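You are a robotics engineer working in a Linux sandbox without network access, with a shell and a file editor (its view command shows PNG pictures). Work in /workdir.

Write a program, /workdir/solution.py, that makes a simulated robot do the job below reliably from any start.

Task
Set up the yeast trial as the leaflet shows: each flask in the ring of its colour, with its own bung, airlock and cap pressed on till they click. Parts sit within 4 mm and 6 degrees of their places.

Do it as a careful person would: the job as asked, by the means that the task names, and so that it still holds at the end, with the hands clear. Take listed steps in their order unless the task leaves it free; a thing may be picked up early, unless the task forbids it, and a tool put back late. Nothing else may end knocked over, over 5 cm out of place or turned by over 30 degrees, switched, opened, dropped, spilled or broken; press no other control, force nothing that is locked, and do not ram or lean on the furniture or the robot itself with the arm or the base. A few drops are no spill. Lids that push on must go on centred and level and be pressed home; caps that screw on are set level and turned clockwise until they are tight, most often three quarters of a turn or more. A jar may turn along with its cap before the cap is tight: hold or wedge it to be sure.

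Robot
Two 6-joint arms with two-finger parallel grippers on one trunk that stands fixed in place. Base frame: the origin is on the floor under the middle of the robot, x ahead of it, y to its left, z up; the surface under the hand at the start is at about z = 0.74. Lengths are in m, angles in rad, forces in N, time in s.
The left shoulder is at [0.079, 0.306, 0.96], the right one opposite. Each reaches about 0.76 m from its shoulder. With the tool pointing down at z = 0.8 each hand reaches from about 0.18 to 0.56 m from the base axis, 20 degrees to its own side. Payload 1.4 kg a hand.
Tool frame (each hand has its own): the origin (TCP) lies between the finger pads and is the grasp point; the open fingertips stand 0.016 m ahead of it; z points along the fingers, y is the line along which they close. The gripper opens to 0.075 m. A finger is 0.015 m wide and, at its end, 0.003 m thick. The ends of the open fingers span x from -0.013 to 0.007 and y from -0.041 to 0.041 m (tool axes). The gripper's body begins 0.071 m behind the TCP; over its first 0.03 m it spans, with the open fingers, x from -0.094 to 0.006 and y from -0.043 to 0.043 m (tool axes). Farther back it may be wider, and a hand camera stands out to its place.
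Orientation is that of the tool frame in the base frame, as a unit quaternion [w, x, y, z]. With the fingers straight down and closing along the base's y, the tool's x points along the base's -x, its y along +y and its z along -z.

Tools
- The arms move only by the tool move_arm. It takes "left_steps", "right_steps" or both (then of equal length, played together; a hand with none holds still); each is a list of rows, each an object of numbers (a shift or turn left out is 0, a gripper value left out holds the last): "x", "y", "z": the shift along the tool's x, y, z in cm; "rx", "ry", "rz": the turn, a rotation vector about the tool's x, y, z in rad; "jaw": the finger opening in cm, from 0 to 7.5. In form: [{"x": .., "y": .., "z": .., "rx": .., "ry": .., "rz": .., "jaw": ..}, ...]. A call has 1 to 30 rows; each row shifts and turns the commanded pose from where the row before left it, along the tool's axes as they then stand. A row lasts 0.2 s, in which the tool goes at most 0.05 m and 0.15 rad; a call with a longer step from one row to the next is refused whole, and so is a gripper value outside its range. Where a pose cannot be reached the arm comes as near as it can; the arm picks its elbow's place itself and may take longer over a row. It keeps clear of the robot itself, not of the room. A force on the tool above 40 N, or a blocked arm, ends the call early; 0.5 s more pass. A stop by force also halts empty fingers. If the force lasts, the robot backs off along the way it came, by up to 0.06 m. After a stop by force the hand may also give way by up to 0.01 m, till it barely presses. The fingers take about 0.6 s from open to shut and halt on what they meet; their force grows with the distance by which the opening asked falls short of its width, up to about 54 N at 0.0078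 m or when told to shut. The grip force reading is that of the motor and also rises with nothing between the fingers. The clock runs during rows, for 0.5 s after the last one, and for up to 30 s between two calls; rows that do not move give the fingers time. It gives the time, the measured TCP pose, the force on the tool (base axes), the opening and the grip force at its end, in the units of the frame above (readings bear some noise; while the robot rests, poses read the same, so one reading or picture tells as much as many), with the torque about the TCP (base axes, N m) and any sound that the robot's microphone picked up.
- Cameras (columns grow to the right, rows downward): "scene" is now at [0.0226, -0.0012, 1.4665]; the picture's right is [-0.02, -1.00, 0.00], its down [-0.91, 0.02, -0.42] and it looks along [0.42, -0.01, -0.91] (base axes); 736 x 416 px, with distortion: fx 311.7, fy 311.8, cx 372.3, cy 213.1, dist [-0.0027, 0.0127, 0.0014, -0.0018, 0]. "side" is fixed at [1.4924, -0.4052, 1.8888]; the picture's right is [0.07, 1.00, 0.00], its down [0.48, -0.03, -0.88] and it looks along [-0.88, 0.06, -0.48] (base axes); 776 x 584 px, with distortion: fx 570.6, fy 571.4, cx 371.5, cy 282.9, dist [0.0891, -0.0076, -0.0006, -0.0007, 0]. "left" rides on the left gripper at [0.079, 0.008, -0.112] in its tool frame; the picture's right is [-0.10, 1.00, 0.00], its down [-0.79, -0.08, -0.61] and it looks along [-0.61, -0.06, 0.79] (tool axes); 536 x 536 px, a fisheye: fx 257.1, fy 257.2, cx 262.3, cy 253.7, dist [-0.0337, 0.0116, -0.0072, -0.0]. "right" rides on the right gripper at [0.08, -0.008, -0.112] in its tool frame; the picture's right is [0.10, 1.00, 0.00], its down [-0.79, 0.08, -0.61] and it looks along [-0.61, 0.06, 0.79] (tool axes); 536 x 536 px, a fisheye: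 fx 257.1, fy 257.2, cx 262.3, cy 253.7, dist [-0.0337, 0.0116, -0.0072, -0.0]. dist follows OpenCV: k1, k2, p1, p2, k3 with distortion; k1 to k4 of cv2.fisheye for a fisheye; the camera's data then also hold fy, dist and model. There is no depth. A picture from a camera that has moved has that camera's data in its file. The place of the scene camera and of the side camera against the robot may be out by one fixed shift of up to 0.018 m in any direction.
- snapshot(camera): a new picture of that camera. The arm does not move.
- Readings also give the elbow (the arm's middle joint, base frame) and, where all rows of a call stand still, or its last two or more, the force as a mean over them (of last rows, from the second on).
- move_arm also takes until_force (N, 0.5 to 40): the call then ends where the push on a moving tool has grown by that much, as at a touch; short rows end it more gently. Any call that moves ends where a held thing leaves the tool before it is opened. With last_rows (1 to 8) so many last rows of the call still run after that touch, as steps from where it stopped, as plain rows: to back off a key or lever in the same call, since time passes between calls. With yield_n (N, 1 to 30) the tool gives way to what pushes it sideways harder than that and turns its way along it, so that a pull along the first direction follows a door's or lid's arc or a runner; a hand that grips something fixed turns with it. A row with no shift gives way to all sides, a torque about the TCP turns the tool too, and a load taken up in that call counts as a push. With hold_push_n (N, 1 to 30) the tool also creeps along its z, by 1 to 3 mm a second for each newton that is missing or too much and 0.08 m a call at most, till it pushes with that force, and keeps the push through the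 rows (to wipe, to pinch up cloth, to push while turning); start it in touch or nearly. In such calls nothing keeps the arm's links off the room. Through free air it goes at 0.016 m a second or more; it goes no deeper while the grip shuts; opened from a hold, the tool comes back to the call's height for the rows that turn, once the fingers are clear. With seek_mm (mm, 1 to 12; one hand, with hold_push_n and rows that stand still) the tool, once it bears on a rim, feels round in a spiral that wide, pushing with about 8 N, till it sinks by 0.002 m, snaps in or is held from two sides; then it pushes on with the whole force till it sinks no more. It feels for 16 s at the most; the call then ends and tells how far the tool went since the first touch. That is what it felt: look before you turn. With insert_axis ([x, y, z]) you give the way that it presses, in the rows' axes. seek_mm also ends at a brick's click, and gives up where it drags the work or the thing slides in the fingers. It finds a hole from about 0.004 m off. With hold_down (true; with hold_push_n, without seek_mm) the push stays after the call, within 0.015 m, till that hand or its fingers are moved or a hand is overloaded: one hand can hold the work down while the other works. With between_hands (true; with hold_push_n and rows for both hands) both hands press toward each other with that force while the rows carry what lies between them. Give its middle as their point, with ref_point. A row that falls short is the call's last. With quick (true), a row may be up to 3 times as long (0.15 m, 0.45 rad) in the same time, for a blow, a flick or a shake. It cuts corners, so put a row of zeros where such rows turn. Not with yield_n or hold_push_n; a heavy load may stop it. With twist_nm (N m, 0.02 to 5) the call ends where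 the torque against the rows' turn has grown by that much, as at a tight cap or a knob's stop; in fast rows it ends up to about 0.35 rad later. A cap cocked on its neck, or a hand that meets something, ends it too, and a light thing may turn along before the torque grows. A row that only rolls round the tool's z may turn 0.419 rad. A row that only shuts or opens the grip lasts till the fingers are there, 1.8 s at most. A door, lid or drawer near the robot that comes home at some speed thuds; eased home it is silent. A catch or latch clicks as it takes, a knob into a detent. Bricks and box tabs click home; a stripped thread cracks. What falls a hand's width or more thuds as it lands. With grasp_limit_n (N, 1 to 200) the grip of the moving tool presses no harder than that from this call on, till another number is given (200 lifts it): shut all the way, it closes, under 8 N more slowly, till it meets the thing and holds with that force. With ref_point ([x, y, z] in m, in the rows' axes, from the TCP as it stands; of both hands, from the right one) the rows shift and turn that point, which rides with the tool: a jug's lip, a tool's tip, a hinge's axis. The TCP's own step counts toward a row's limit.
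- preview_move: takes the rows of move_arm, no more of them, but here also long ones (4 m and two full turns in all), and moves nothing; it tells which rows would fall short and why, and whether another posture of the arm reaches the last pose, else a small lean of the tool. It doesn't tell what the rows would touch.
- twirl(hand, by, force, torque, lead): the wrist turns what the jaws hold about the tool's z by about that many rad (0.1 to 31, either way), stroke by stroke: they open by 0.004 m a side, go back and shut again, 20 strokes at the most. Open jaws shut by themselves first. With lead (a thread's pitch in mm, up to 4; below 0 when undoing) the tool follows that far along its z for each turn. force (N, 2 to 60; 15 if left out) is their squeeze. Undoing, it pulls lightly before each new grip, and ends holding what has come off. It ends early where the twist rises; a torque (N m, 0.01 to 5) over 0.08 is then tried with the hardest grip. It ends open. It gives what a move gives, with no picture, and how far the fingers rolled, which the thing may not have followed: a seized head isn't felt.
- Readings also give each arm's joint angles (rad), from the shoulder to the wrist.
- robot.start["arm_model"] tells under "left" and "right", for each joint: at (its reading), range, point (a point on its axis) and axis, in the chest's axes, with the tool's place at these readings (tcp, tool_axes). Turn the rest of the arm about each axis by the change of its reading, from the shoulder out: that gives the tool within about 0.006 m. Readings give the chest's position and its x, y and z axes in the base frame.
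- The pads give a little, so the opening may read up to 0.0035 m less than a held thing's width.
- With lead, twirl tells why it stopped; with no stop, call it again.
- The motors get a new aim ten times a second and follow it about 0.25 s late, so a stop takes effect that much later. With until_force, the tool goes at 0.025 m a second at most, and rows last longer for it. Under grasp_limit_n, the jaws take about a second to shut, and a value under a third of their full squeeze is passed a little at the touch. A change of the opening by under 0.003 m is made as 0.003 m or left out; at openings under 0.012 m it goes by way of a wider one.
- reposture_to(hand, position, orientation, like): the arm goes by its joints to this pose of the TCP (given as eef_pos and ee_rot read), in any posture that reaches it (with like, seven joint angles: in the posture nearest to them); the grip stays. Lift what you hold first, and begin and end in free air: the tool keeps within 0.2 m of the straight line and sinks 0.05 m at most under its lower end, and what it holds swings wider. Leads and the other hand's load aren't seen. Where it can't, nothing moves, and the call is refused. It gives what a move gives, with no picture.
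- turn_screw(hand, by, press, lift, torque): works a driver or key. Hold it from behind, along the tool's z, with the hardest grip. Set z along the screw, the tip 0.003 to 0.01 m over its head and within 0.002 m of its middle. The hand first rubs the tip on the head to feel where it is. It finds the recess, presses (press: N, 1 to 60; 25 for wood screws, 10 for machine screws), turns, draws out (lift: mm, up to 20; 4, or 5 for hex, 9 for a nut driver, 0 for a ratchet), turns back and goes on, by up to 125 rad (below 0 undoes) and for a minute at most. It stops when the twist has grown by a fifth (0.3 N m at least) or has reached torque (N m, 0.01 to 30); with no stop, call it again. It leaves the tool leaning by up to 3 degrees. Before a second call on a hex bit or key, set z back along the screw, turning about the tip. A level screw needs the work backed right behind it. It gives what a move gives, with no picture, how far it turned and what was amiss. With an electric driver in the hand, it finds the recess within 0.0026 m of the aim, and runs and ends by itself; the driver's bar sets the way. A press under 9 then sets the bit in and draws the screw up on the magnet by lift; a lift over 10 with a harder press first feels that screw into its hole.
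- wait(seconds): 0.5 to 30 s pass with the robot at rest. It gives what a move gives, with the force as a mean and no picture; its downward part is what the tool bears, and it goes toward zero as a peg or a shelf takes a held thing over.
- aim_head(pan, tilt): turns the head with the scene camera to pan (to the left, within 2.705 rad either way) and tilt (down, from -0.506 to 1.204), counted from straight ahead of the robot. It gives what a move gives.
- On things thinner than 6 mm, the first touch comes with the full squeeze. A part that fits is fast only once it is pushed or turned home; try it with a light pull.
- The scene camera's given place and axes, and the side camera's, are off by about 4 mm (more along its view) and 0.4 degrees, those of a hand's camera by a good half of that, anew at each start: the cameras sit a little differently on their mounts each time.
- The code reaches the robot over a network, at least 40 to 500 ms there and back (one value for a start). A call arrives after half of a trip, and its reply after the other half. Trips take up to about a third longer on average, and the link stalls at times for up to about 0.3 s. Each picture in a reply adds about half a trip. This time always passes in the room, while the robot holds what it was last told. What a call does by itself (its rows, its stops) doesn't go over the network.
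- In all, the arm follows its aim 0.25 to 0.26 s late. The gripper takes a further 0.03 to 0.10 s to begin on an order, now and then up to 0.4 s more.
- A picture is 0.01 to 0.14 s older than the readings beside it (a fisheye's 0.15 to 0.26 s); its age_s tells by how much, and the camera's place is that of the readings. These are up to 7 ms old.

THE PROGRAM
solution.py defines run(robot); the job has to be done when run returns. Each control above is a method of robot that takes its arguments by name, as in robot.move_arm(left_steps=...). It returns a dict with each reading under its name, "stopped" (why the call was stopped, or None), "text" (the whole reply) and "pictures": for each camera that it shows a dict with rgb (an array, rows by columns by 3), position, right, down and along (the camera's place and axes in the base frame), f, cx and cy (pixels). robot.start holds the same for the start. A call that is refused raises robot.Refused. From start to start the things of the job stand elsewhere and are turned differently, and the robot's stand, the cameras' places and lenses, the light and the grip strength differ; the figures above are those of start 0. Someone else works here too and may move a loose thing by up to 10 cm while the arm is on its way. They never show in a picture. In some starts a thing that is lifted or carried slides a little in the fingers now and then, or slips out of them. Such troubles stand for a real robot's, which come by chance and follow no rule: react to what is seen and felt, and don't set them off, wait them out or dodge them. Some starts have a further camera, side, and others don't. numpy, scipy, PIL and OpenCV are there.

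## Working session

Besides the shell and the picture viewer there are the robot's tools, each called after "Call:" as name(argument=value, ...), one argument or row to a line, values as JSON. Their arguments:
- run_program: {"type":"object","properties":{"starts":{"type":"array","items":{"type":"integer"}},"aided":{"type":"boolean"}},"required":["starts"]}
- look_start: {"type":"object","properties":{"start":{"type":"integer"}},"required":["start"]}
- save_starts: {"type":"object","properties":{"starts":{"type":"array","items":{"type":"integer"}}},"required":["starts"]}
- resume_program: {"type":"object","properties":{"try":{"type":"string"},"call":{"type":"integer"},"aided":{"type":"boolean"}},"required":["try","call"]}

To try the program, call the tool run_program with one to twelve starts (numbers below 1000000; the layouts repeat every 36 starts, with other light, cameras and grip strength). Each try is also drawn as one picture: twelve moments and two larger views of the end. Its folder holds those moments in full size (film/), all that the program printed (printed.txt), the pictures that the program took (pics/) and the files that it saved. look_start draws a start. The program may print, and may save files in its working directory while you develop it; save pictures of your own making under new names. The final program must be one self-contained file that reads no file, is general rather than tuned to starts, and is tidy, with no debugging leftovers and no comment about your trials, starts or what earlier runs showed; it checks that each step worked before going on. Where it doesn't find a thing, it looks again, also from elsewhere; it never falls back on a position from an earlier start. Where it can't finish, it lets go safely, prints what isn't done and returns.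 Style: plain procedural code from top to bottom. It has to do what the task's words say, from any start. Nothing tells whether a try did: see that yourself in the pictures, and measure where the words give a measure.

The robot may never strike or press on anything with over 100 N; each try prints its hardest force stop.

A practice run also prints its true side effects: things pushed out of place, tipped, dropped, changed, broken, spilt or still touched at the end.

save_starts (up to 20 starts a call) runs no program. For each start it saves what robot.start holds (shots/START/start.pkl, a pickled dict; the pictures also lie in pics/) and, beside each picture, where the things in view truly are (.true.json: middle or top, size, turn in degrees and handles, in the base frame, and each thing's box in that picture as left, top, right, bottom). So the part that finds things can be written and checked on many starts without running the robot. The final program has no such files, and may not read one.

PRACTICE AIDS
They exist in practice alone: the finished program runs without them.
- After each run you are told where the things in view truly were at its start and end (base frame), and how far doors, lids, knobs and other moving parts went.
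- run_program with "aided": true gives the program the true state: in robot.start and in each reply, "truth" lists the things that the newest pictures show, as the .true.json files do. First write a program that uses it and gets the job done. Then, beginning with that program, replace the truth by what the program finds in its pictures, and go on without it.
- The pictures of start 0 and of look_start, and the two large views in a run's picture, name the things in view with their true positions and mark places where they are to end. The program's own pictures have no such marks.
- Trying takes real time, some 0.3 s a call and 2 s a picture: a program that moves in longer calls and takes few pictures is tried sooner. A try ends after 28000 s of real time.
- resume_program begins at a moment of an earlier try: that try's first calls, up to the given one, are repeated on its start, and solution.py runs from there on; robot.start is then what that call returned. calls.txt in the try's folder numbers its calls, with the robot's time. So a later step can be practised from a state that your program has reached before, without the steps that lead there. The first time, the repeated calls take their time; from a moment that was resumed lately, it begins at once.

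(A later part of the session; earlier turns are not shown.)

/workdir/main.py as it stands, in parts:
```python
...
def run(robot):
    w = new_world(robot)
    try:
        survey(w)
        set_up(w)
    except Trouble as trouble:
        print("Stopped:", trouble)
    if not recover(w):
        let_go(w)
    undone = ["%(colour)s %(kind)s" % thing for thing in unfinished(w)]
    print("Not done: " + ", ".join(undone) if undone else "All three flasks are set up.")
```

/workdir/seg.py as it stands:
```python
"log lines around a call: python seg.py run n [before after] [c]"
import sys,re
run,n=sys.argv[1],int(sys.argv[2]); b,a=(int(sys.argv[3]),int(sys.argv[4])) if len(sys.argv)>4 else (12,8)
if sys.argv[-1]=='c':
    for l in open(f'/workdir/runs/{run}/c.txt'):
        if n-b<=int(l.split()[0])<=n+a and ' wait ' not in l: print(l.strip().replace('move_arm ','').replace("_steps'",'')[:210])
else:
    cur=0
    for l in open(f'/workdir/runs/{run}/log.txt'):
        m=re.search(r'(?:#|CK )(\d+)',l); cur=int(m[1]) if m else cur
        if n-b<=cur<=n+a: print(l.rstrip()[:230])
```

View /workdir/view/s.png

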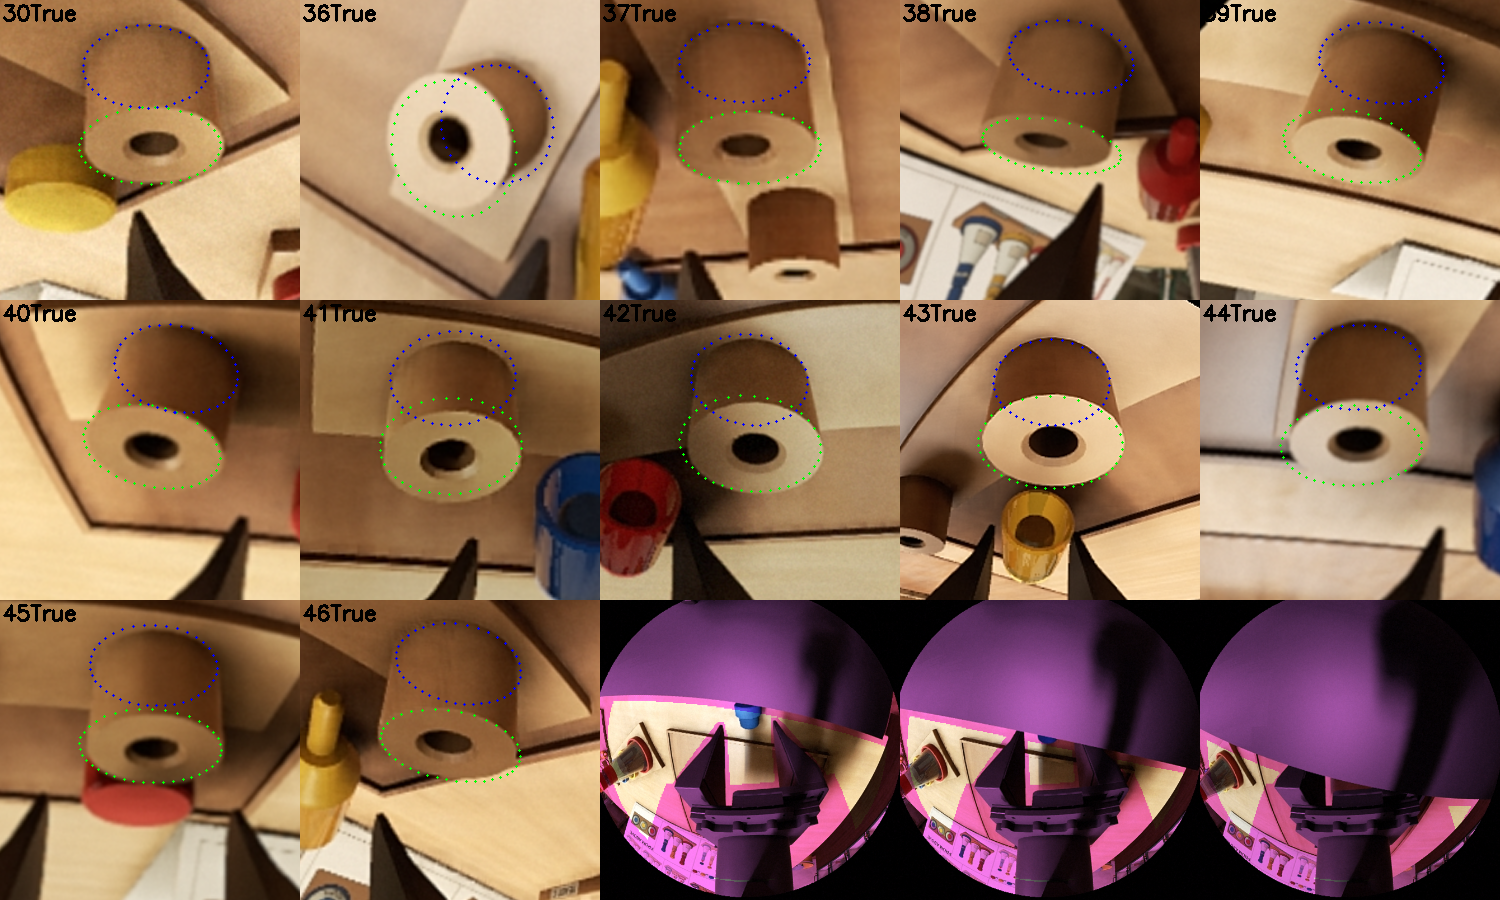

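Call:
run_program(
  starts=[47,48,49,50,51,52,53,54,55,56,57,58],
  aided=true,
)

```text
start 47: the program ran to its end; ended at 1103 s after 718 calls; force stops 0; side effects: none; picture: runs/026_start47/film.png
truly, at the start (base frame, m): flask carrier middle [0.376, 0.063, 0.755], turned -10.0 degrees; trial flask middle [0.249, 0.324, 0.809], turned 144.0 degrees; trial flask middle [0.335, 0.239, 0.809], turned -99.0 degrees; trial flask middle [0.36, 0.402, 0.809], turned -99.0 degrees; bored bung middle [0.252, 0.219, 0.765], turned 173.0 degrees; airlock middle [0.361, -0.218, 0.765], turned -22.0 degrees; dust cap middle [0.317, -0.196, 0.757], turned 78.0 degrees; bored bung middle [0.437, 0.419, 0.765], turned 131.0 degrees; airlock middle [0.531, -0.325, 0.766], turned -126.0 degrees; dust cap middle [0.36, -0.33, 0.757], turned -79.0 degrees; bored bung middle [0.489, 0.2, 0.765], turned 44.0 degrees; airlock middle [0.52, -0.274, 0.765], turned -134.0 degrees; dust cap middle [0.278, -0.317, 0.757], turned 179.0 degrees; parts board middle [0.392, -0.237, 0.759], turned -91.0 degrees; parts board middle [0.367, 0.317, 0.746], turned -99.0 degrees; leaflet middle [0.692, 0.148, 0.873], turned -92.0 degrees
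truly, at the end (base frame, m): flask carrier middle [0.377, 0.062, 0.755], turned -10.0 degrees; trial flask middle [0.287, 0.081, 0.814], turned 34.0 degrees; trial flask middle [0.378, 0.064, 0.814], turned -68.0 degrees; trial flask middle [0.469, 0.048, 0.814], turned -90.0 degrees; bored bung middle [0.288, 0.082, 0.872], turned 42.0 degrees; airlock middle [0.288, 0.082, 0.907], turned -166.0 degrees; dust cap middle [0.288, 0.082, 0.946], turned 129.0 degrees; bored bung middle [0.378, 0.064, 0.872], turned 8.0 degrees; airlock middle [0.378, 0.064, 0.907], turned -80.0 degrees; dust cap middle [0.378, 0.064, 0.946], turned -52.0 degrees; bored bung middle [0.469, 0.048, 0.872], turned 43.0 degrees; airlock middle [0.469, 0.048, 0.907], turned -98.0 degrees; dust cap middle [0.469, 0.048, 0.946], turned -91.0 degrees; parts board middle [0.367, 0.317, 0.746], turned -99.0 degrees; parts board middle [0.392, -0.237, 0.759], turned -91.0 degrees; filter sheet middle [0.425, -0.737, 0.81], turned -90.0 degrees

start 48: the program ran to its end; ended at 1250 s after 758 calls; force stops 0; side effects: none; picture: runs/026_start48/film.png
truly, at the start (base frame, m): flask carrier middle [0.426, 0.02, 0.755], turned -8.0 degrees; trial flask middle [0.522, 0.334, 0.809], turned 173.0 degrees; trial flask middle [0.474, 0.228, 0.809], turned 93.0 degrees; trial flask middle [0.422, 0.414, 0.809], turned -98.0 degrees; bored bung middle [0.358, 0.265, 0.765], turned 142.0 degrees; airlock middle [0.424, -0.386, 0.766], turned 108.0 degrees; dust cap middle [0.347, -0.184, 0.757], turned 30.0 degrees; bored bung middle [0.401, 0.342, 0.765], turned -95.0 degrees; airlock middle [0.507, -0.129, 0.757], turned 136.0 degrees; dust cap middle [0.321,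 -0.323, 0.757], turned -13.0 degrees; bored bung middle [0.297, 0.37, 0.765], turned 94.0 degrees; airlock middle [0.313, -0.418, 0.769], turned 87.0 degrees; dust cap middle [0.445, -0.271, 0.757], turned 106.0 degrees; parts board middle [0.435, -0.287, 0.759], turned -90.0 degrees; parts board middle [0.43, 0.33, 0.746], turned -98.0 degrees; leaflet middle [0.747, 0.11, 0.873], turned -95.0 degrees
truly, at the end (base frame, m): flask carrier middle [0.427, 0.02, 0.755], turned -8.0 degrees; trial flask middle [0.337, 0.037, 0.814], turned 163.0 degrees; trial flask middle [0.429, 0.022, 0.814], turned 52.0 degrees; trial flask middle [0.519, 0.009, 0.814], turned -109.0 degrees; bored bung middle [0.337, 0.036, 0.872], turned 41.0 degrees; airlock middle [0.337, 0.036, 0.907], turned -79.0 degrees; dust cap middle [0.337, 0.036, 0.946], turned -10.0 degrees; bored bung middle [0.428, 0.022, 0.872], turned -106.0 degrees; airlock middle [0.428, 0.022, 0.907], turned -146.0 degrees; dust cap middle [0.428, 0.022, 0.946], turned -24.0 degrees; bored bung middle [0.519, 0.009, 0.872], turned -61.0 degrees; airlock middle [0.519, 0.009, 0.907], turned -97.0 degrees; dust cap middle [0.519, 0.009, 0.946], turned 116.0 degrees; parts board middle [0.43, 0.33, 0.746], turned -98.0 degrees; parts board middle [0.435, -0.287, 0.759], turned -90.0 degrees; filter sheet middle [0.475, -0.737, 0.81], turned -90.0 degrees

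start 49: the program ran to its end; ended at 1231 s after 838 calls; force stops 0; side effects: none; picture: runs/026_start49/film.png
truly, at the start (base frame, m): flask carrier middle [0.446, 0.033, 0.755], turned 19.0 degrees; trial flask middle [0.553, 0.407, 0.809], turned 137.0 degrees; trial flask middle [0.433, 0.261, 0.809], turned 97.0 degrees; trial flask middle [0.385, 0.388, 0.809], turned -140.0 degrees; bored bung middle [0.331, 0.549, 0.756], turned -107.0 degrees; airlock middle [0.575, -0.458, 0.756], turned -49.0 degrees; dust cap middle [0.553, -0.235, 0.757], turned -127.0 degrees; bored bung middle [0.312, 0.251, 0.765], turned -4.0 degrees; airlock middle [0.368, -0.215, 0.765], turned 58.0 degrees; dust cap middle [0.306, -0.293, 0.757], turned -18.0 degrees; bored bung middle [0.522, 0.281, 0.765], turned 120.0 degrees; airlock middle [0.582, -0.069, 0.756], turned 41.0 degrees; dust cap middle [0.3, -0.189, 0.757], turned -16.0 degrees; parts board middle [0.425, -0.229, 0.759], turned -93.0 degrees; parts board middle [0.438, 0.35, 0.746], turned -93.0 degrees
truly, at the end (base frame, m): flask carrier middle [0.447, 0.032, 0.755], turned 19.0 degrees; trial flask middle [0.361, 0.004, 0.814], turned 105.0 degrees; trial flask middle [0.447, 0.036, 0.814], turned 127.0 degrees; trial flask middle [0.532, 0.066, 0.814], turned 120.0 degrees; bored bung middle [0.361, 0.004, 0.872], turned 133.0 degrees; airlock middle [0.361, 0.004, 0.907], turned -128.0 degrees; dust cap middle [0.361, 0.004, 0.946], turned -36.0 degrees; bored bung middle [0.447, 0.035, 0.872], turned 75.0 degrees; airlock middle [0.447, 0.035, 0.907], turned 99.0 degrees; dust cap middle [0.447, 0.035, 0.946], turned 81.0 degrees; bored bung middle [0.532,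 0.065, 0.872], turned 80.0 degrees; airlock middle [0.532, 0.065, 0.907], turned 18.0 degrees; dust cap middle [0.532, 0.065, 0.946], turned 53.0 degrees; parts board middle [0.438, 0.35, 0.746], turned -93.0 degrees; filter sheet middle [0.475, -0.687, 0.81], turned -90.0 degrees; parts board middle [0.425, -0.229, 0.759], turned -93.0 degrees

start 50: the program ran to its end; ended at 1283 s after 783 calls; force stops 0; side effects: none; picture: runs/026_start50/film.png
truly, at the start (base frame, m): flask carrier middle [0.522, -0.002, 0.755], turned -155.0 degrees; trial flask middle [0.641, 0.281, 0.809], turned 147.0 degrees; trial flask middle [0.526, 0.21, 0.809], turned -91.0 degrees; trial flask middle [0.527, 0.374, 0.809], turned -91.0 degrees; bored bung middle [0.447, 0.203, 0.765], turned -138.0 degrees; airlock middle [0.568, -0.448, 0.771], turned 130.0 degrees; dust cap middle [0.52, -0.264, 0.757], turned 1.0 degrees; bored bung middle [0.645, 0.189, 0.765], turned 158.0 degrees; airlock middle [0.405, -0.24, 0.765], turned -22.0 degrees; dust cap middle [0.547, -0.37, 0.757], turned 11.0 degrees; bored bung middle [0.407, 0.341, 0.765], turned -59.0 degrees; airlock middle [0.372, -0.526, 0.756], turned 42.0 degrees; dust cap middle [0.649, -0.447, 0.757], turned -129.0 degrees; parts board middle [0.546, 0.291, 0.746], turned -91.0 degrees; filter sheet middle [0.575, -0.787, 0.81], turned -90.0 degrees; parts board middle [0.525, -0.334, 0.759], turned -93.0 degrees
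truly, at the end (base frame, m): flask carrier middle [0.523, -0.002, 0.755], turned -155.0 degrees; trial flask middle [0.61, 0.033, 0.814], turned 117.0 degrees; trial flask middle [0.526, -0.005, 0.814], turned -122.0 degrees; trial flask middle [0.442, -0.043, 0.814], turned -151.0 degrees; bored bung middle [0.61, 0.033, 0.872], turned -108.0 degrees; airlock middle [0.61, 0.033, 0.907], turned 112.0 degrees; dust cap middle [0.61, 0.033, 0.946], turned -9.0 degrees; bored bung middle [0.526, -0.005, 0.872], turned -171.0 degrees; airlock middle [0.526, -0.005, 0.907], turned 149.0 degrees; dust cap middle [0.526, -0.005, 0.946], turned 91.0 degrees; bored bung middle [0.442, -0.043, 0.872], turned -100.0 degrees; airlock middle [0.442, -0.043, 0.907], turned -153.0 degrees; dust cap middle [0.442, -0.043, 0.946], turned -87.0 degrees; parts board middle [0.525, -0.334, 0.759], turned -93.0 degrees; parts board middle [0.546, 0.291, 0.746], turned -91.0 degrees

start 51: the program ran to its end; ended at 1181 s after 740 calls; force stops 0; side effects: none; picture: runs/026_start51/film.png
truly, at the start (base frame, m): flask carrier middle [0.355, 0.097, 0.755], turned -113.0 degrees; trial flask middle [0.517, 0.505, 0.809], turned -141.0 degrees; trial flask middle [0.407, 0.331, 0.809], turned -88.0 degrees; trial flask middle [0.402, 0.495, 0.809], turned -88.0 degrees; bored bung middle [0.287, 0.398, 0.765], turned -71.0 degrees; airlock middle [0.506, -0.264, 0.771], turned -64.0 degrees; dust cap middle [0.434, -0.14, 0.757], turned -117.0 degrees; bored bung middle [0.292, 0.49, 0.765], turned -135.0 degrees; airlock middle [0.529, -0.126, 0.765], turned -158.0 degrees; dust cap middle [0.321, -0.311, 0.757], turned -108.0 degrees; bored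 bung middle [0.485, 0.329, 0.765], turned -36.0 degrees; airlock middle [0.242, -0.167, 0.757], turned -155.0 degrees; dust cap middle [0.548, -0.185, 0.757], turned 29.0 degrees; parts board middle [0.434, -0.223, 0.759], turned -87.0 degrees; parts board middle [0.424, 0.414, 0.746], turned -88.0 degrees; leaflet middle [0.718, 0.008, 0.873], turned -90.0 degrees
truly, at the end (base frame, m): flask carrier middle [0.356, 0.097, 0.755], turned -113.0 degrees; trial flask middle [0.395, 0.181, 0.814], turned 120.0 degrees; trial flask middle [0.36, 0.097, 0.814], turned -118.0 degrees; trial flask middle [0.323, 0.013, 0.814], turned -158.0 degrees; bored bung middle [0.395, 0.181, 0.872], turned 168.0 degrees; airlock middle [0.395, 0.181, 0.907], turned -175.0 degrees; dust cap middle [0.395, 0.181, 0.946], turned -77.0 degrees; bored bung middle [0.359, 0.097, 0.872], turned 126.0 degrees; airlock middle [0.359, 0.097, 0.907], turned -157.0 degrees; dust cap middle [0.359, 0.097, 0.946], turned 2.0 degrees; bored bung middle [0.323, 0.013, 0.872], turned -166.0 degrees; airlock middle [0.323, 0.013, 0.907], turned -177.0 degrees; dust cap middle [0.323, 0.013, 0.946], turned 102.0 degrees; parts board middle [0.424, 0.414, 0.746], turned -88.0 degrees; filter sheet middle [0.475, -0.687, 0.81], turned -90.0 degrees; parts board middle [0.434, -0.223, 0.759], turned -87.0 degrees

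start 52: the program ran to its end; ended at 1212 s after 776 calls; force stops 0; side effects: none; picture: runs/026_start52/film.png
truly, at the start (base frame, m): flask carrier middle [0.495, 0.006, 0.755], turned 70.0 degrees; trial flask middle [0.589, 0.28, 0.809], turned -165.0 degrees; trial flask middle [0.365, 0.378, 0.809], turned -111.0 degrees; trial flask middle [0.479, 0.395, 0.809], turned -84.0 degrees; bored bung middle [0.531, 0.469, 0.765], turned -83.0 degrees; airlock middle [0.307, -0.358, 0.765], turned 179.0 degrees; dust cap middle [0.468, -0.221, 0.757], turned 126.0 degrees; bored bung middle [0.594, 0.452, 0.765], turned 75.0 degrees; airlock middle [0.467, -0.265, 0.765], turned 119.0 degrees; dust cap middle [0.333, -0.276, 0.757], turned 128.0 degrees; bored bung middle [0.405, 0.234, 0.765], turned 111.0 degrees; airlock middle [0.579, -0.4, 0.765], turned -116.0 degrees; dust cap middle [0.422, -0.376, 0.757], turned -109.0 degrees; parts board middle [0.45, -0.295, 0.759], turned -90.0 degrees; parts board middle [0.487, 0.35, 0.746], turned -83.0 degrees
truly, at the end (base frame, m): flask carrier middle [0.496, 0.006, 0.755], turned 70.0 degrees; trial flask middle [0.463, -0.079, 0.814], turned 164.0 degrees; trial flask middle [0.493, 0.008, 0.814], turned 149.0 degrees; trial flask middle [0.526, 0.094, 0.814], turned -95.0 degrees; bored bung middle [0.463, -0.079, 0.872], turned -124.0 degrees; airlock middle [0.463, -0.079, 0.907], turned -48.0 degrees; dust cap middle [0.463, -0.079, 0.946], turned 178.0 degrees; bored bung middle [0.493, 0.009, 0.872], turned 55.0 degrees; airlock middle [0.493, 0.009, 0.907], turned -120.0 degrees; dust cap middle [0.493, 0.009, 0.946], turned -141.0 degrees; bored bung middle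 [0.526, 0.094, 0.872], turned -179.0 degrees; airlock middle [0.526, 0.094, 0.907], turned -11.0 degrees; dust cap middle [0.526, 0.094, 0.946], turned -20.0 degrees; parts board middle [0.45, -0.295, 0.759], turned -90.0 degrees; parts board middle [0.487, 0.35, 0.746], turned -83.0 degrees; filter sheet middle [0.525, -0.737, 0.81], turned -90.0 degrees

start 53: the program ran to its end; ended at 1407 s after 779 calls; force stops 0; side effects: none; picture: runs/026_start53/film.png
truly, at the start (base frame, m): flask carrier middle [0.483, 0.027, 0.755], turned 156.0 degrees; trial flask middle [0.527, 0.431, 0.809], turned -90.0 degrees; trial flask middle [0.567, 0.338, 0.809], turned 107.0 degrees; trial flask middle [0.379, 0.523, 0.809], turned -16.0 degrees; bored bung middle [0.563, 0.507, 0.765], turned -40.0 degrees; airlock middle [0.619, -0.174, 0.765], turned 167.0 degrees; dust cap middle [0.374, -0.231, 0.757], turned 9.0 degrees; bored bung middle [0.452, 0.427, 0.765], turned 168.0 degrees; airlock middle [0.506, -0.384, 0.766], turned -171.0 degrees; dust cap middle [0.442, -0.18, 0.757], turned -93.0 degrees; bored bung middle [0.485, 0.33, 0.765], turned -45.0 degrees; airlock middle [0.629, -0.279, 0.765], turned 128.0 degrees; dust cap middle [0.493, -0.268, 0.757], turned 66.0 degrees; parts board middle [0.499, -0.271, 0.759], turned -89.0 degrees; parts board middle [0.457, 0.431, 0.746], turned -90.0 degrees
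truly, at the end (base frame, m): flask carrier middle [0.484, 0.027, 0.755], turned 156.0 degrees; trial flask middle [0.569, -0.013, 0.814], turned -122.0 degrees; trial flask middle [0.485, 0.025, 0.814], turned 66.0 degrees; trial flask middle [0.4, 0.061, 0.814], turned -117.0 degrees; bored bung middle [0.569, -0.013, 0.872], turned -40.0 degrees; airlock middle [0.569, -0.013, 0.907], turned -113.0 degrees; dust cap middle [0.569, -0.013, 0.946], turned 14.0 degrees; bored bung middle [0.485, 0.026, 0.872], turned 107.0 degrees; airlock middle [0.485, 0.026, 0.907], turned -96.0 degrees; dust cap middle [0.485, 0.026, 0.946], turned -161.0 degrees; bored bung middle [0.401, 0.061, 0.872], turned -17.0 degrees; airlock middle [0.401, 0.061, 0.907], turned 133.0 degrees; dust cap middle [0.401, 0.061, 0.946], turned 116.0 degrees; parts board middle [0.457, 0.431, 0.746], turned -90.0 degrees; parts board middle [0.499, -0.271, 0.759], turned -89.0 degrees; filter sheet middle [0.525, -0.687, 0.81], turned -90.0 degrees

start 54: the program ran to its end; ended at 1206 s after 775 calls; force stops 0; side effects: none; picture: runs/026_start54/film.png
truly, at the start (base frame, m): flask carrier middle [0.478, 0.043, 0.755], turned -153.0 degrees; trial flask middle [0.571, 0.52, 0.809], turned -14.0 degrees; trial flask middle [0.469, 0.419, 0.809], turned -13.0 degrees; trial flask middle [0.471, 0.516, 0.809], turned -94.0 degrees; bored bung middle [0.568, 0.439, 0.765], turned -58.0 degrees; airlock middle [0.519, -0.288, 0.765], turned 128.0 degrees; dust cap middle [0.616, -0.215, 0.757], turned 72.0 degrees; bored bung middle [0.29, 0.507, 0.755], turned -75.0 degrees; airlock middle [0.509, -0.178, 0.765], turned 167.0 degrees; dust cap middle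 [0.376, -0.135, 0.757], turned -157.0 degrees; bored bung middle [0.613, 0.348, 0.765], turned -61.0 degrees; airlock middle [0.376, -0.517, 0.756], turned -99.0 degrees; dust cap middle [0.405, -0.266, 0.757], turned -180.0 degrees; parts board middle [0.486, 0.433, 0.746], turned -94.0 degrees; filter sheet middle [0.525, -0.687, 0.81], turned -90.0 degrees; parts board middle [0.497, -0.239, 0.759], turned -91.0 degrees
truly, at the end (base frame, m): flask carrier middle [0.479, 0.044, 0.755], turned -153.0 degrees; trial flask middle [0.562, 0.085, 0.814], turned -55.0 degrees; trial flask middle [0.481, 0.041, 0.814], turned -82.0 degrees; trial flask middle [0.4, -0.001, 0.814], turned -166.0 degrees; bored bung middle [0.562, 0.085, 0.872], turned -66.0 degrees; airlock middle [0.562, 0.085, 0.907], turned 111.0 degrees; dust cap middle [0.562, 0.085, 0.946], turned 113.0 degrees; bored bung middle [0.482, 0.041, 0.872], turned 28.0 degrees; airlock middle [0.482, 0.041, 0.907], turned -143.0 degrees; dust cap middle [0.482, 0.041, 0.946], turned -125.0 degrees; bored bung middle [0.4, -0.001, 0.872], turned -52.0 degrees; airlock middle [0.4, -0.001, 0.907], turned 16.0 degrees; dust cap middle [0.4, -0.001, 0.946], turned -108.0 degrees; parts board middle [0.486, 0.433, 0.746], turned -94.0 degrees; filter sheet middle [0.525, -0.687, 0.81], turned -90.0 degrees; parts board middle [0.497, -0.239, 0.759], turned -91.0 degrees

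start 55: the program ran to its end; ended at 1350 s after 752 calls; force stops 0; side effects: none; picture: runs/026_start55/film.png
truly, at the start (base frame, m): flask carrier middle [0.472, -0.062, 0.755], turned -2.0 degrees; trial flask middle [0.585, 0.304, 0.809], turned 128.0 degrees; trial flask middle [0.533, 0.146, 0.809], turned 3.0 degrees; trial flask middle [0.482, 0.265, 0.809], turned 4.0 degrees; bored bung middle [0.302, 0.102, 0.755], turned -107.0 degrees; airlock middle [0.363, -0.478, 0.765], turned -48.0 degrees; dust cap middle [0.354, -0.439, 0.757], turned -48.0 degrees; bored bung middle [0.355, 0.335, 0.765], turned -29.0 degrees; airlock middle [0.389, -0.315, 0.765], turned -80.0 degrees; dust cap middle [0.612, -0.503, 0.757], turned -86.0 degrees; bored bung middle [0.362, 0.259, 0.765], turned 157.0 degrees; airlock middle [0.51, -0.311, 0.765], turned -100.0 degrees; dust cap middle [0.468, -0.513, 0.757], turned 160.0 degrees; parts board middle [0.488, -0.406, 0.759], turned -96.0 degrees; parts board middle [0.498, 0.24, 0.746], turned -89.0 degrees
truly, at the end (base frame, m): flask carrier middle [0.473, -0.062, 0.755], turned -2.0 degrees; trial flask middle [0.382, -0.055, 0.814], turned 97.0 degrees; trial flask middle [0.474, -0.059, 0.814], turned -16.0 degrees; trial flask middle [0.565, -0.064, 0.814], turned -65.0 degrees; bored bung middle [0.382, -0.056, 0.872], turned 124.0 degrees; airlock middle [0.382, -0.056, 0.907], turned -47.0 degrees; dust cap middle [0.382, -0.056, 0.946], turned 2.0 degrees; bored bung middle [0.474, -0.059, 0.872], turned -169.0 degrees; airlock middle [0.474, -0.059, 0.907], turned 11.0 degrees; dust cap middle [0.474, -0.059, 0.946], turned -115.0 degrees; bored bung middle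 [0.566, -0.063, 0.872], turned 39.0 degrees; airlock middle [0.566, -0.063, 0.907], turned -102.0 degrees; dust cap middle [0.566, -0.063, 0.946], turned -50.0 degrees; parts board middle [0.488, -0.406, 0.759], turned -96.0 degrees; parts board middle [0.498, 0.24, 0.746], turned -89.0 degrees

start 56: the program ran to its end; ended at 1653 s after 897 calls; force stops 0; side effects: none; picture: runs/026_start56/film.png
truly, at the start (base frame, m): flask carrier middle [0.594, -0.001, 0.755], turned 78.0 degrees; trial flask middle [0.584, 0.246, 0.809], turned -49.0 degrees; trial flask middle [0.484, 0.227, 0.809], turned -88.0 degrees; trial flask middle [0.565, 0.406, 0.809], turned 1.0 degrees; bored bung middle [0.385, 0.402, 0.765], turned -154.0 degrees; airlock middle [0.65, -0.264, 0.765], turned -139.0 degrees; dust cap middle [0.453, -0.227, 0.757], turned -165.0 degrees; bored bung middle [0.499, 0.342, 0.765], turned 102.0 degrees; airlock middle [0.498, -0.318, 0.765], turned -164.0 degrees; dust cap middle [0.517, -0.399, 0.757], turned 7.0 degrees; bored bung middle [0.448, 0.406, 0.765], turned -83.0 degrees; airlock middle [0.632, -0.463, 0.765], turned 169.0 degrees; dust cap middle [0.421, -0.415, 0.757], turned -128.0 degrees; parts board middle [0.502, 0.31, 0.746], turned -88.0 degrees; parts board middle [0.525, -0.337, 0.759], turned -96.0 degrees
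truly, at the end (base frame, m): flask carrier middle [0.597, -0.002, 0.755], turned 79.0 degrees; trial flask middle [0.577, -0.093, 0.814], turned -79.0 degrees; trial flask middle [0.595, -0.001, 0.814], turned -80.0 degrees; trial flask middle [0.613, 0.088, 0.814], turned -28.0 degrees; bored bung middle [0.577, -0.093, 0.872], turned -125.0 degrees; airlock middle [0.577, -0.093, 0.907], turned 142.0 degrees; dust cap middle [0.577, -0.093, 0.946], turned 115.0 degrees; bored bung middle [0.596, -0.001, 0.872], turned -7.0 degrees; airlock middle [0.596, -0.001, 0.907], turned -130.0 degrees; dust cap middle [0.596, -0.001, 0.946], turned -47.0 degrees; bored bung middle [0.613, 0.088, 0.872], turned 178.0 degrees; airlock middle [0.613, 0.088, 0.907], turned 131.0 degrees; dust cap middle [0.613, 0.088, 0.946], turned -79.0 degrees; parts board middle [0.502, 0.31, 0.746], turned -88.0 degrees; parts board middle [0.525, -0.335, 0.759], turned -95.0 degrees

start 57: the program ran to its end; ended at 1060 s after 723 calls; force stops 0; side effects: none; picture: runs/026_start57/film.png
truly, at the start (base frame, m): flask carrier middle [0.459, 0.149, 0.755], turned -173.0 degrees; trial flask middle [0.558, 0.406, 0.809], turned 64.0 degrees; trial flask middle [0.42, 0.303, 0.809], turned -100.0 degrees; trial flask middle [0.465, 0.47, 0.809], turned -95.0 degrees; bored bung middle [0.551, 0.295, 0.765], turned 37.0 degrees; airlock middle [0.566, -0.369, 0.765], turned -174.0 degrees; dust cap middle [0.461, -0.358, 0.757], turned 104.0 degrees; bored bung middle [0.375, 0.493, 0.765], turned -64.0 degrees; airlock middle [0.49, -0.209, 0.765], turned -54.0 degrees; dust cap middle [0.365, -0.321, 0.757], turned -30.0 degrees; bored bung middle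 [0.351, 0.368, 0.765], turned -5.0 degrees; airlock middle [0.44, -0.261, 0.765], turned 85.0 degrees; dust cap middle [0.366, -0.225, 0.757], turned -20.0 degrees; parts board middle [0.478, 0.387, 0.746], turned -95.0 degrees; parts board middle [0.474, -0.27, 0.759], turned -98.0 degrees; filter sheet middle [0.525, -0.687, 0.81], turned -90.0 degrees
truly, at the end (base frame, m): flask carrier middle [0.459, 0.149, 0.755], turned -173.0 degrees; trial flask middle [0.552, 0.157, 0.814], turned 44.0 degrees; trial flask middle [0.461, 0.145, 0.814], turned -159.0 degrees; trial flask middle [0.37, 0.134, 0.814], turned -106.0 degrees; bored bung middle [0.553, 0.158, 0.872], turned 59.0 degrees; airlock middle [0.553, 0.158, 0.907], turned 72.0 degrees; dust cap middle [0.553, 0.158, 0.946], turned 94.0 degrees; bored bung middle [0.461, 0.145, 0.872], turned -154.0 degrees; airlock middle [0.461, 0.145, 0.907], turned 161.0 degrees; dust cap middle [0.461, 0.145, 0.946], turned -21.0 degrees; bored bung middle [0.369, 0.134, 0.872], turned -27.0 degrees; airlock middle [0.369, 0.134, 0.907], turned -131.0 degrees; dust cap middle [0.369, 0.134, 0.946], turned 39.0 degrees; parts board middle [0.478, 0.387, 0.746], turned -95.0 degrees; parts board middle [0.474, -0.27, 0.759], turned -98.0 degrees; filter sheet middle [0.525, -0.687, 0.81], turned -90.0 degrees

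start 58: the program ran to its end; ended at 1216 s after 756 calls; force stops 1, the hardest at 40 N; side effects: none; picture: runs/026_start58/film.png
truly, at the start (base frame, m): flask carrier middle [0.505, 0.002, 0.755], turned 6.0 degrees; trial flask middle [0.553, 0.277, 0.809], turned -180.0 degrees; trial flask middle [0.45, 0.245, 0.809], turned -85.0 degrees; trial flask middle [0.435, 0.408, 0.809], turned -85.0 degrees; bored bung middle [0.433, 0.332, 0.765], turned -80.0 degrees; airlock middle [0.604, -0.306, 0.765], turned -160.0 degrees; dust cap middle [0.418, -0.216, 0.757], turned -95.0 degrees; bored bung middle [0.325, 0.405, 0.765], turned -112.0 degrees; airlock middle [0.452, -0.227, 0.765], turned -2.0 degrees; dust cap middle [0.344, -0.195, 0.757], turned -96.0 degrees; bored bung middle [0.319, 0.338, 0.765], turned -49.0 degrees; airlock middle [0.575, -0.396, 0.765], turned 143.0 degrees; dust cap middle [0.409, -0.281, 0.757], turned -13.0 degrees; parts board middle [0.463, 0.328, 0.746], turned -85.0 degrees; parts board middle [0.466, -0.297, 0.759], turned -95.0 degrees
truly, at the end (base frame, m): flask carrier middle [0.506, 0.002, 0.755], turned 6.0 degrees; trial flask middle [0.415, -0.006, 0.814], turned 150.0 degrees; trial flask middle [0.506, 0.004, 0.814], turned -144.0 degrees; trial flask middle [0.598, 0.013, 0.814], turned -173.0 degrees; bored bung middle [0.415, -0.006, 0.872], turned -128.0 degrees; airlock middle [0.415, -0.006, 0.907], turned -180.0 degrees; dust cap middle [0.415, -0.006, 0.946], turned -119.0 degrees; bored bung middle [0.506, 0.004, 0.872], turned 129.0 degrees; airlock middle [0.506, 0.004, 0.907], turned -103.0 degrees; dust cap middle [0.506, 0.004, 0.946], turned -108.0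 degrees; bored bung middle [0.598, 0.013, 0.872], turned 173.0 degrees; airlock middle [0.598, 0.013, 0.907], turned -41.0 degrees; dust cap middle [0.598, 0.013, 0.946], turned 16.0 degrees; parts board middle [0.463, 0.328, 0.746], turned -85.0 degrees; parts board middle [0.466, -0.297, 0.759], turned -95.0 degrees; filter sheet middle [0.525, -0.737, 0.81], turned -90.0 degrees
```

```bash
cd /workdir && python sm.py 026 1100 | sed -E 's/All three flasks are set up./OK/'
```

```text
47:  bfL yfL rfL bbL ybL rbL baR(e2.5) yaR raL bcL ycR MOVED#591 cap 91mm <@588 the yellow cap is not where it was> S595 [yellow cap] ycR rcL <@662 OK>
48:  bfL yfL rfL bbL <@187 the blue flask is not where it was> S222 [blue flask] bbL ybL rbL baR raR yaR~ yaR bcR ycR rcR <@703 OK>
49:  bfL yfL rfL bbL ybL MOVED#239 bung 50mm MOVED#240 bung 7mm <@236 the yellow bung is not where it was> S242 [yellow bung] ybL rbL yaL raR~ raL SHORT#503 <@455 the red airlock did not click> raL! baR~ baL SLIP#592 <@574 the part did not come up> S593 [blue airlock] baL bcL ycL rcR <@778 OK>
50:  rfL yfL MOVED#95 flask 59mm MOVED#96 flask 29mm <@92 the yellow flask is not where it was> S98 [yellow flask] yfL bfL rbL ybL bbL yaR raR~ raL baR rcR ycR bcR <@725 OK>
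51:  bfL yfL rfL bbL ybL rbL raR SHORT#410 <@358 the red airlock did not click> raL! yaL baR rcL ycR MOVED#616 cap 85mm <@613 the yellow cap is not where it was> S619 [yellow cap] ycR bcR <@684 OK>
52:  rfL yfL bfL rbL ybL bbL yaR raR baR~ <@476 no free way for the right arm> baR~ baL bcR ycR rcR <@721 OK>
53:  rfL yfL bfL rbL ybL bbL yaR raR~ MOVED#434 airlock 8mm raR baR~ baR rcR MOVED#606 cap 68mm <@603 the red cap is not where it was> S609 [red cap] rcR ycR bcR <@723 OK>
54:  rfL yfL bfL rbL bbL ybL raR~ raL baR yaR rcR ycL bcR <@715 OK>
55:  bfL yfL rfL bbR ybL rbR baR yaR raR~ raR bcR ycR rcR <@697 OK>
56:  rfL MOVED#41 flask 53mm S93 [blue flask] yfL bfL rbL ybL bbL baR~ baL yaR raR~ raR <@582 no free way for the left arm> raR ycR rcR bcR~ bcL <@833 OK>
57:  rfL yfL bfL rbL ybL bbL yaR baR raR ycR bcL rcR <@660 OK>
58:  MISS [yellow cap] bfL yfL rfL bbL ybL rbL FORCE#353 yaR SLIP#380 MOVED#380 cap 6mm <@361 the yellow airlock was not carried all the way> S381 [yellow airlock, yellow cap] raR yaR baR bcL ycL rcR <@703 OK>
```

```bash
cd /workdir; cp -r src /tmp/src_026; python seg.py 026_start48 210 0 25; echo; python seg.py 026_start49 503 8 12; python seg.py 026_start49 503 4 3 c; echo; python seg.py 026_start51 410 8 12; echo;  python seg.py 026_start52 476 0 30; echo; python seg.py 026_start56 582 0 40; echo; python seg.py 026_start58 370 20 22
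```

```text
  look#221 l bb82/0.96 [1.5mm 0.4d] ([0.297, 0.369, 0.765], 0)
SEARCH 222 ['blue flask']
  missing []
CK 233
== blue bung left gam 35 cost 1.0 gap 51   t=390.3

  #503 move_arm ["left hand out of reach, approached as far as the arm can: row 4 (row 4: the arm would meet the robot's body; short by 0.008 m and 0.035 rad)"]
  pressed False Fmax 13.9 calls 6 gap 0.0311 [ 0.9 -1.5  1.  -0.3 -0.4]
  look#509 r br22/1.00 ar86/0.95 [0.9mm 1.2d] [1.1mm 0.0d] ([0.361, 0.004, 0.908], 0)
  look#511 l br31/1.00 ar90/1.00 [0.8mm 1.5d] [0.2mm 0.0d] ([0.361, 0.004, 0.908], 0)
PRINT Trying again: the red airlock did not click
CK 513
== red airlock left gam 30 cost 0.4 gap 50  PRESSONLY t=747.9
499 {'left: 2} 723.5 l [0.3538, -0.003, 0.9331] g0.0312 f25.9 F[-1.0, -2.4, 2.6] []
500 {'left: 4, 'grasp_limit_n': 34} 724.9 l [0.3538, -0.003, 0.9329] g0.0311 f32.3 F[-1.7, 0.3, 1.9] []
501 {'left: 4} 726.2 l [0.3525, -0.0039, 0.9311] g0.0311 f33.0 F[-3.6, 0.1, 6.0] []
502 {'left: 8} 728.4 l [0.3527, -0.0037, 0.9305] g0.0311 f32.3 F[-3.0, 0.3, 6.2] []
503 {'left: 12} 729.8 l [0.3506, -0.0054, 0.9273] g0.0311 f32.6 F[-1.5, 0.0, 13.9] ["left hand out of reach, approached as far as the arm can: row 4 (row 4: the arm would meet the robot's body; short by 0.008 m
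504 {'left: 9} 732.1 l [0.3536, -0.0037, 0.9318] g0.0311 f32.4 F[-2.7, 2.1, 0.1] []
505 {'left: 2} 733.1 l [0.3538, -0.0037, 0.9319] g0.0311 f32.9 F[-1.6, -1.0, 2.2] []
506 {'left: 4} 734.7 l [0.3543, -0.0029, 0.9305] g0.05 f0.1 F[-1.4, 2.1, -0.3] []

  #410 move_arm ["right hand out of reach, approached as far as the arm can: row 5 (row 5: the arm would meet the robot's body; short by 0.01 m and 0.035 rad)"]
  pressed False Fmax 15.1 calls 6 gap 0.0304 [-0.9  1.1  0.7 -0.3  0.2]
  look#416 l br22/0.91 ar79/0.80 [1.1mm 0.9d] [0.9mm 0.1d] ([0.395, 0.181, 0.908], 0)
  look#418 r br33/1.00 ar90/0.98 [0.2mm 0.4d] [0.4mm 0.0d] ([0.395, 0.181, 0.908], 0)
PRINT Trying again: the red airlock did not click
CK 420
== red airlock left gam 40 cost 0.4 gap 50  PRESSONLY t=676.6

  look#476 r br32/0.97 ar90/0.76 [1.0mm 0.2d] [0.7mm 0.1d] ([0.463, -0.08, 0.907], 0)
  done True [-0.2 -0.   0.1 -0.1 -0.1] ([0.463, -0.08, 0.907], 0)
CK 476
== blue airlock right gam -75 cost 3.1 gap 50 PARK  t=731.1
  look#481 r ab100/0.71 [0.2mm 0.1d] ([0.579, -0.4, 0.765], 90)
  look#484 r ab110/0.76 [0.2mm 0.0d] ([0.579, -0.4, 0.765], 90)
  look#487 r ab107/0.75 [0.1mm 0.0d] ([0.579, -0.4, 0.765], 90)
  grasped 0.031 26.9 [-1.2  0.   1. ]
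  look#496 r ab94/0.91 [0.1mm 0.2d] ([0.575, -0.4, 0.804], 89)
PRINT Trying again: no free way for the right arm
  lower from [  48.8 -495.9 -133.9  -50.8   25.9]
  lowered -1.3 [  52.3 -496.  -143.8  -50.8   25.8]

  look#582 r ar133/0.85 [9.3mm 1.6d] ([0.401, -0.063, 0.756], 90)
  done False  ([0.401, -0.063, 0.756], 90)
CK 582
== red airlock right gam 60 cost 1.0 gap 50   t=1066.0
  look#586 r ar126/1.00 [1.4mm 0.2d] ([0.401, -0.063, 0.756], 90)
  look#589 r ar138/0.99 [0.1mm 0.1d] ([0.401, -0.063, 0.756], 90)
  look#592 r ar154/0.95 [0.1mm 0.2d] ([0.401, -0.063, 0.756], 90)
  grasped 0.0306 26.1 [-0.2  0.   1.6]
  look#602 r ar105/1.00 [1.8mm 0.1d] ([0.402, -0.061, 0.799], 90)
  look#605 r br43/1.00 ar104/0.91 [0.3mm 0.3d] [0.5mm 0.0d] ([0.571, -0.085, 0.953], 2)
PRINT Trying again: no free way for the left arm
  lower from [-174.5   30.7 -139.1  -28.2   49.6]
  lowered 1.4 [-174.7   31.6 -147.7  -28.3   49.5]
  look#620 r ar128/0.99 [2.3mm 0.9d] ([0.406, -0.061, 0.756], 91)
CK 621
== red airlock right gam 70 cost 1.2 gap 50   t=1148.9

  #353 move_arm ['heard: snap', 'stopped in row 8 (left hand): the force on the tool passed its limit at 40 N (the readings are from after the stop); the commanded pose is now the measured one']
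  pressed True Fmax 7.7 calls 7 gap 0.033 [ 0.1 -0.5 -1.8  0.1  0.1]
  look#359 r fr38/0.95 br32/0.94 [1.0mm 0.1d] [1.0mm 0.0d] ([0.414, -0.006, 0.872], 0)
  look#361 l fr10/1.00 br43/0.86 [1.0mm 0.1d] [0.8mm 0.0d] ([0.414, -0.006, 0.872], 0)
  done True [-0.1  0.1 -0.4 -0.1 -0.1] ([0.414, -0.006, 0.872], 0)
CK 361
== yellow airlock right gam -65 cost 3.1 gap 40   t=570.6
  look#366 r ay107/0.65 [0.1mm 0.1d] ([0.452, -0.227, 0.765], 90)
  look#369 r ay103/0.50 [0.0mm 0.1d] ([0.452, -0.227, 0.765], 90)
  look#372 r ay112/0.62 [0.0mm 0.1d] ([0.452, -0.227, 0.765], 90)
  grasped 0.031 28.8 [ 0.4  0.  -0.8]
  look#379 r ay56/0.75 [2.0mm 0.6d] ([0.454, -0.224, 0.805], 90)
  #380 move_arm ['stopped in row 6 (right hand): the held thing left the tool; the commanded pose is now the measured one']
MOVED#380 dust cap 6mm [0.412, -0.216, 0.757] tilt 0
PRINT Trying again: the yellow airlock was not carried all the way
SEARCH 381 ['yellow airlock', 'yellow cap']
  missing []
CK 391
== red airlock right gam 90 cost 2.1 gap 50   t=628.2
```

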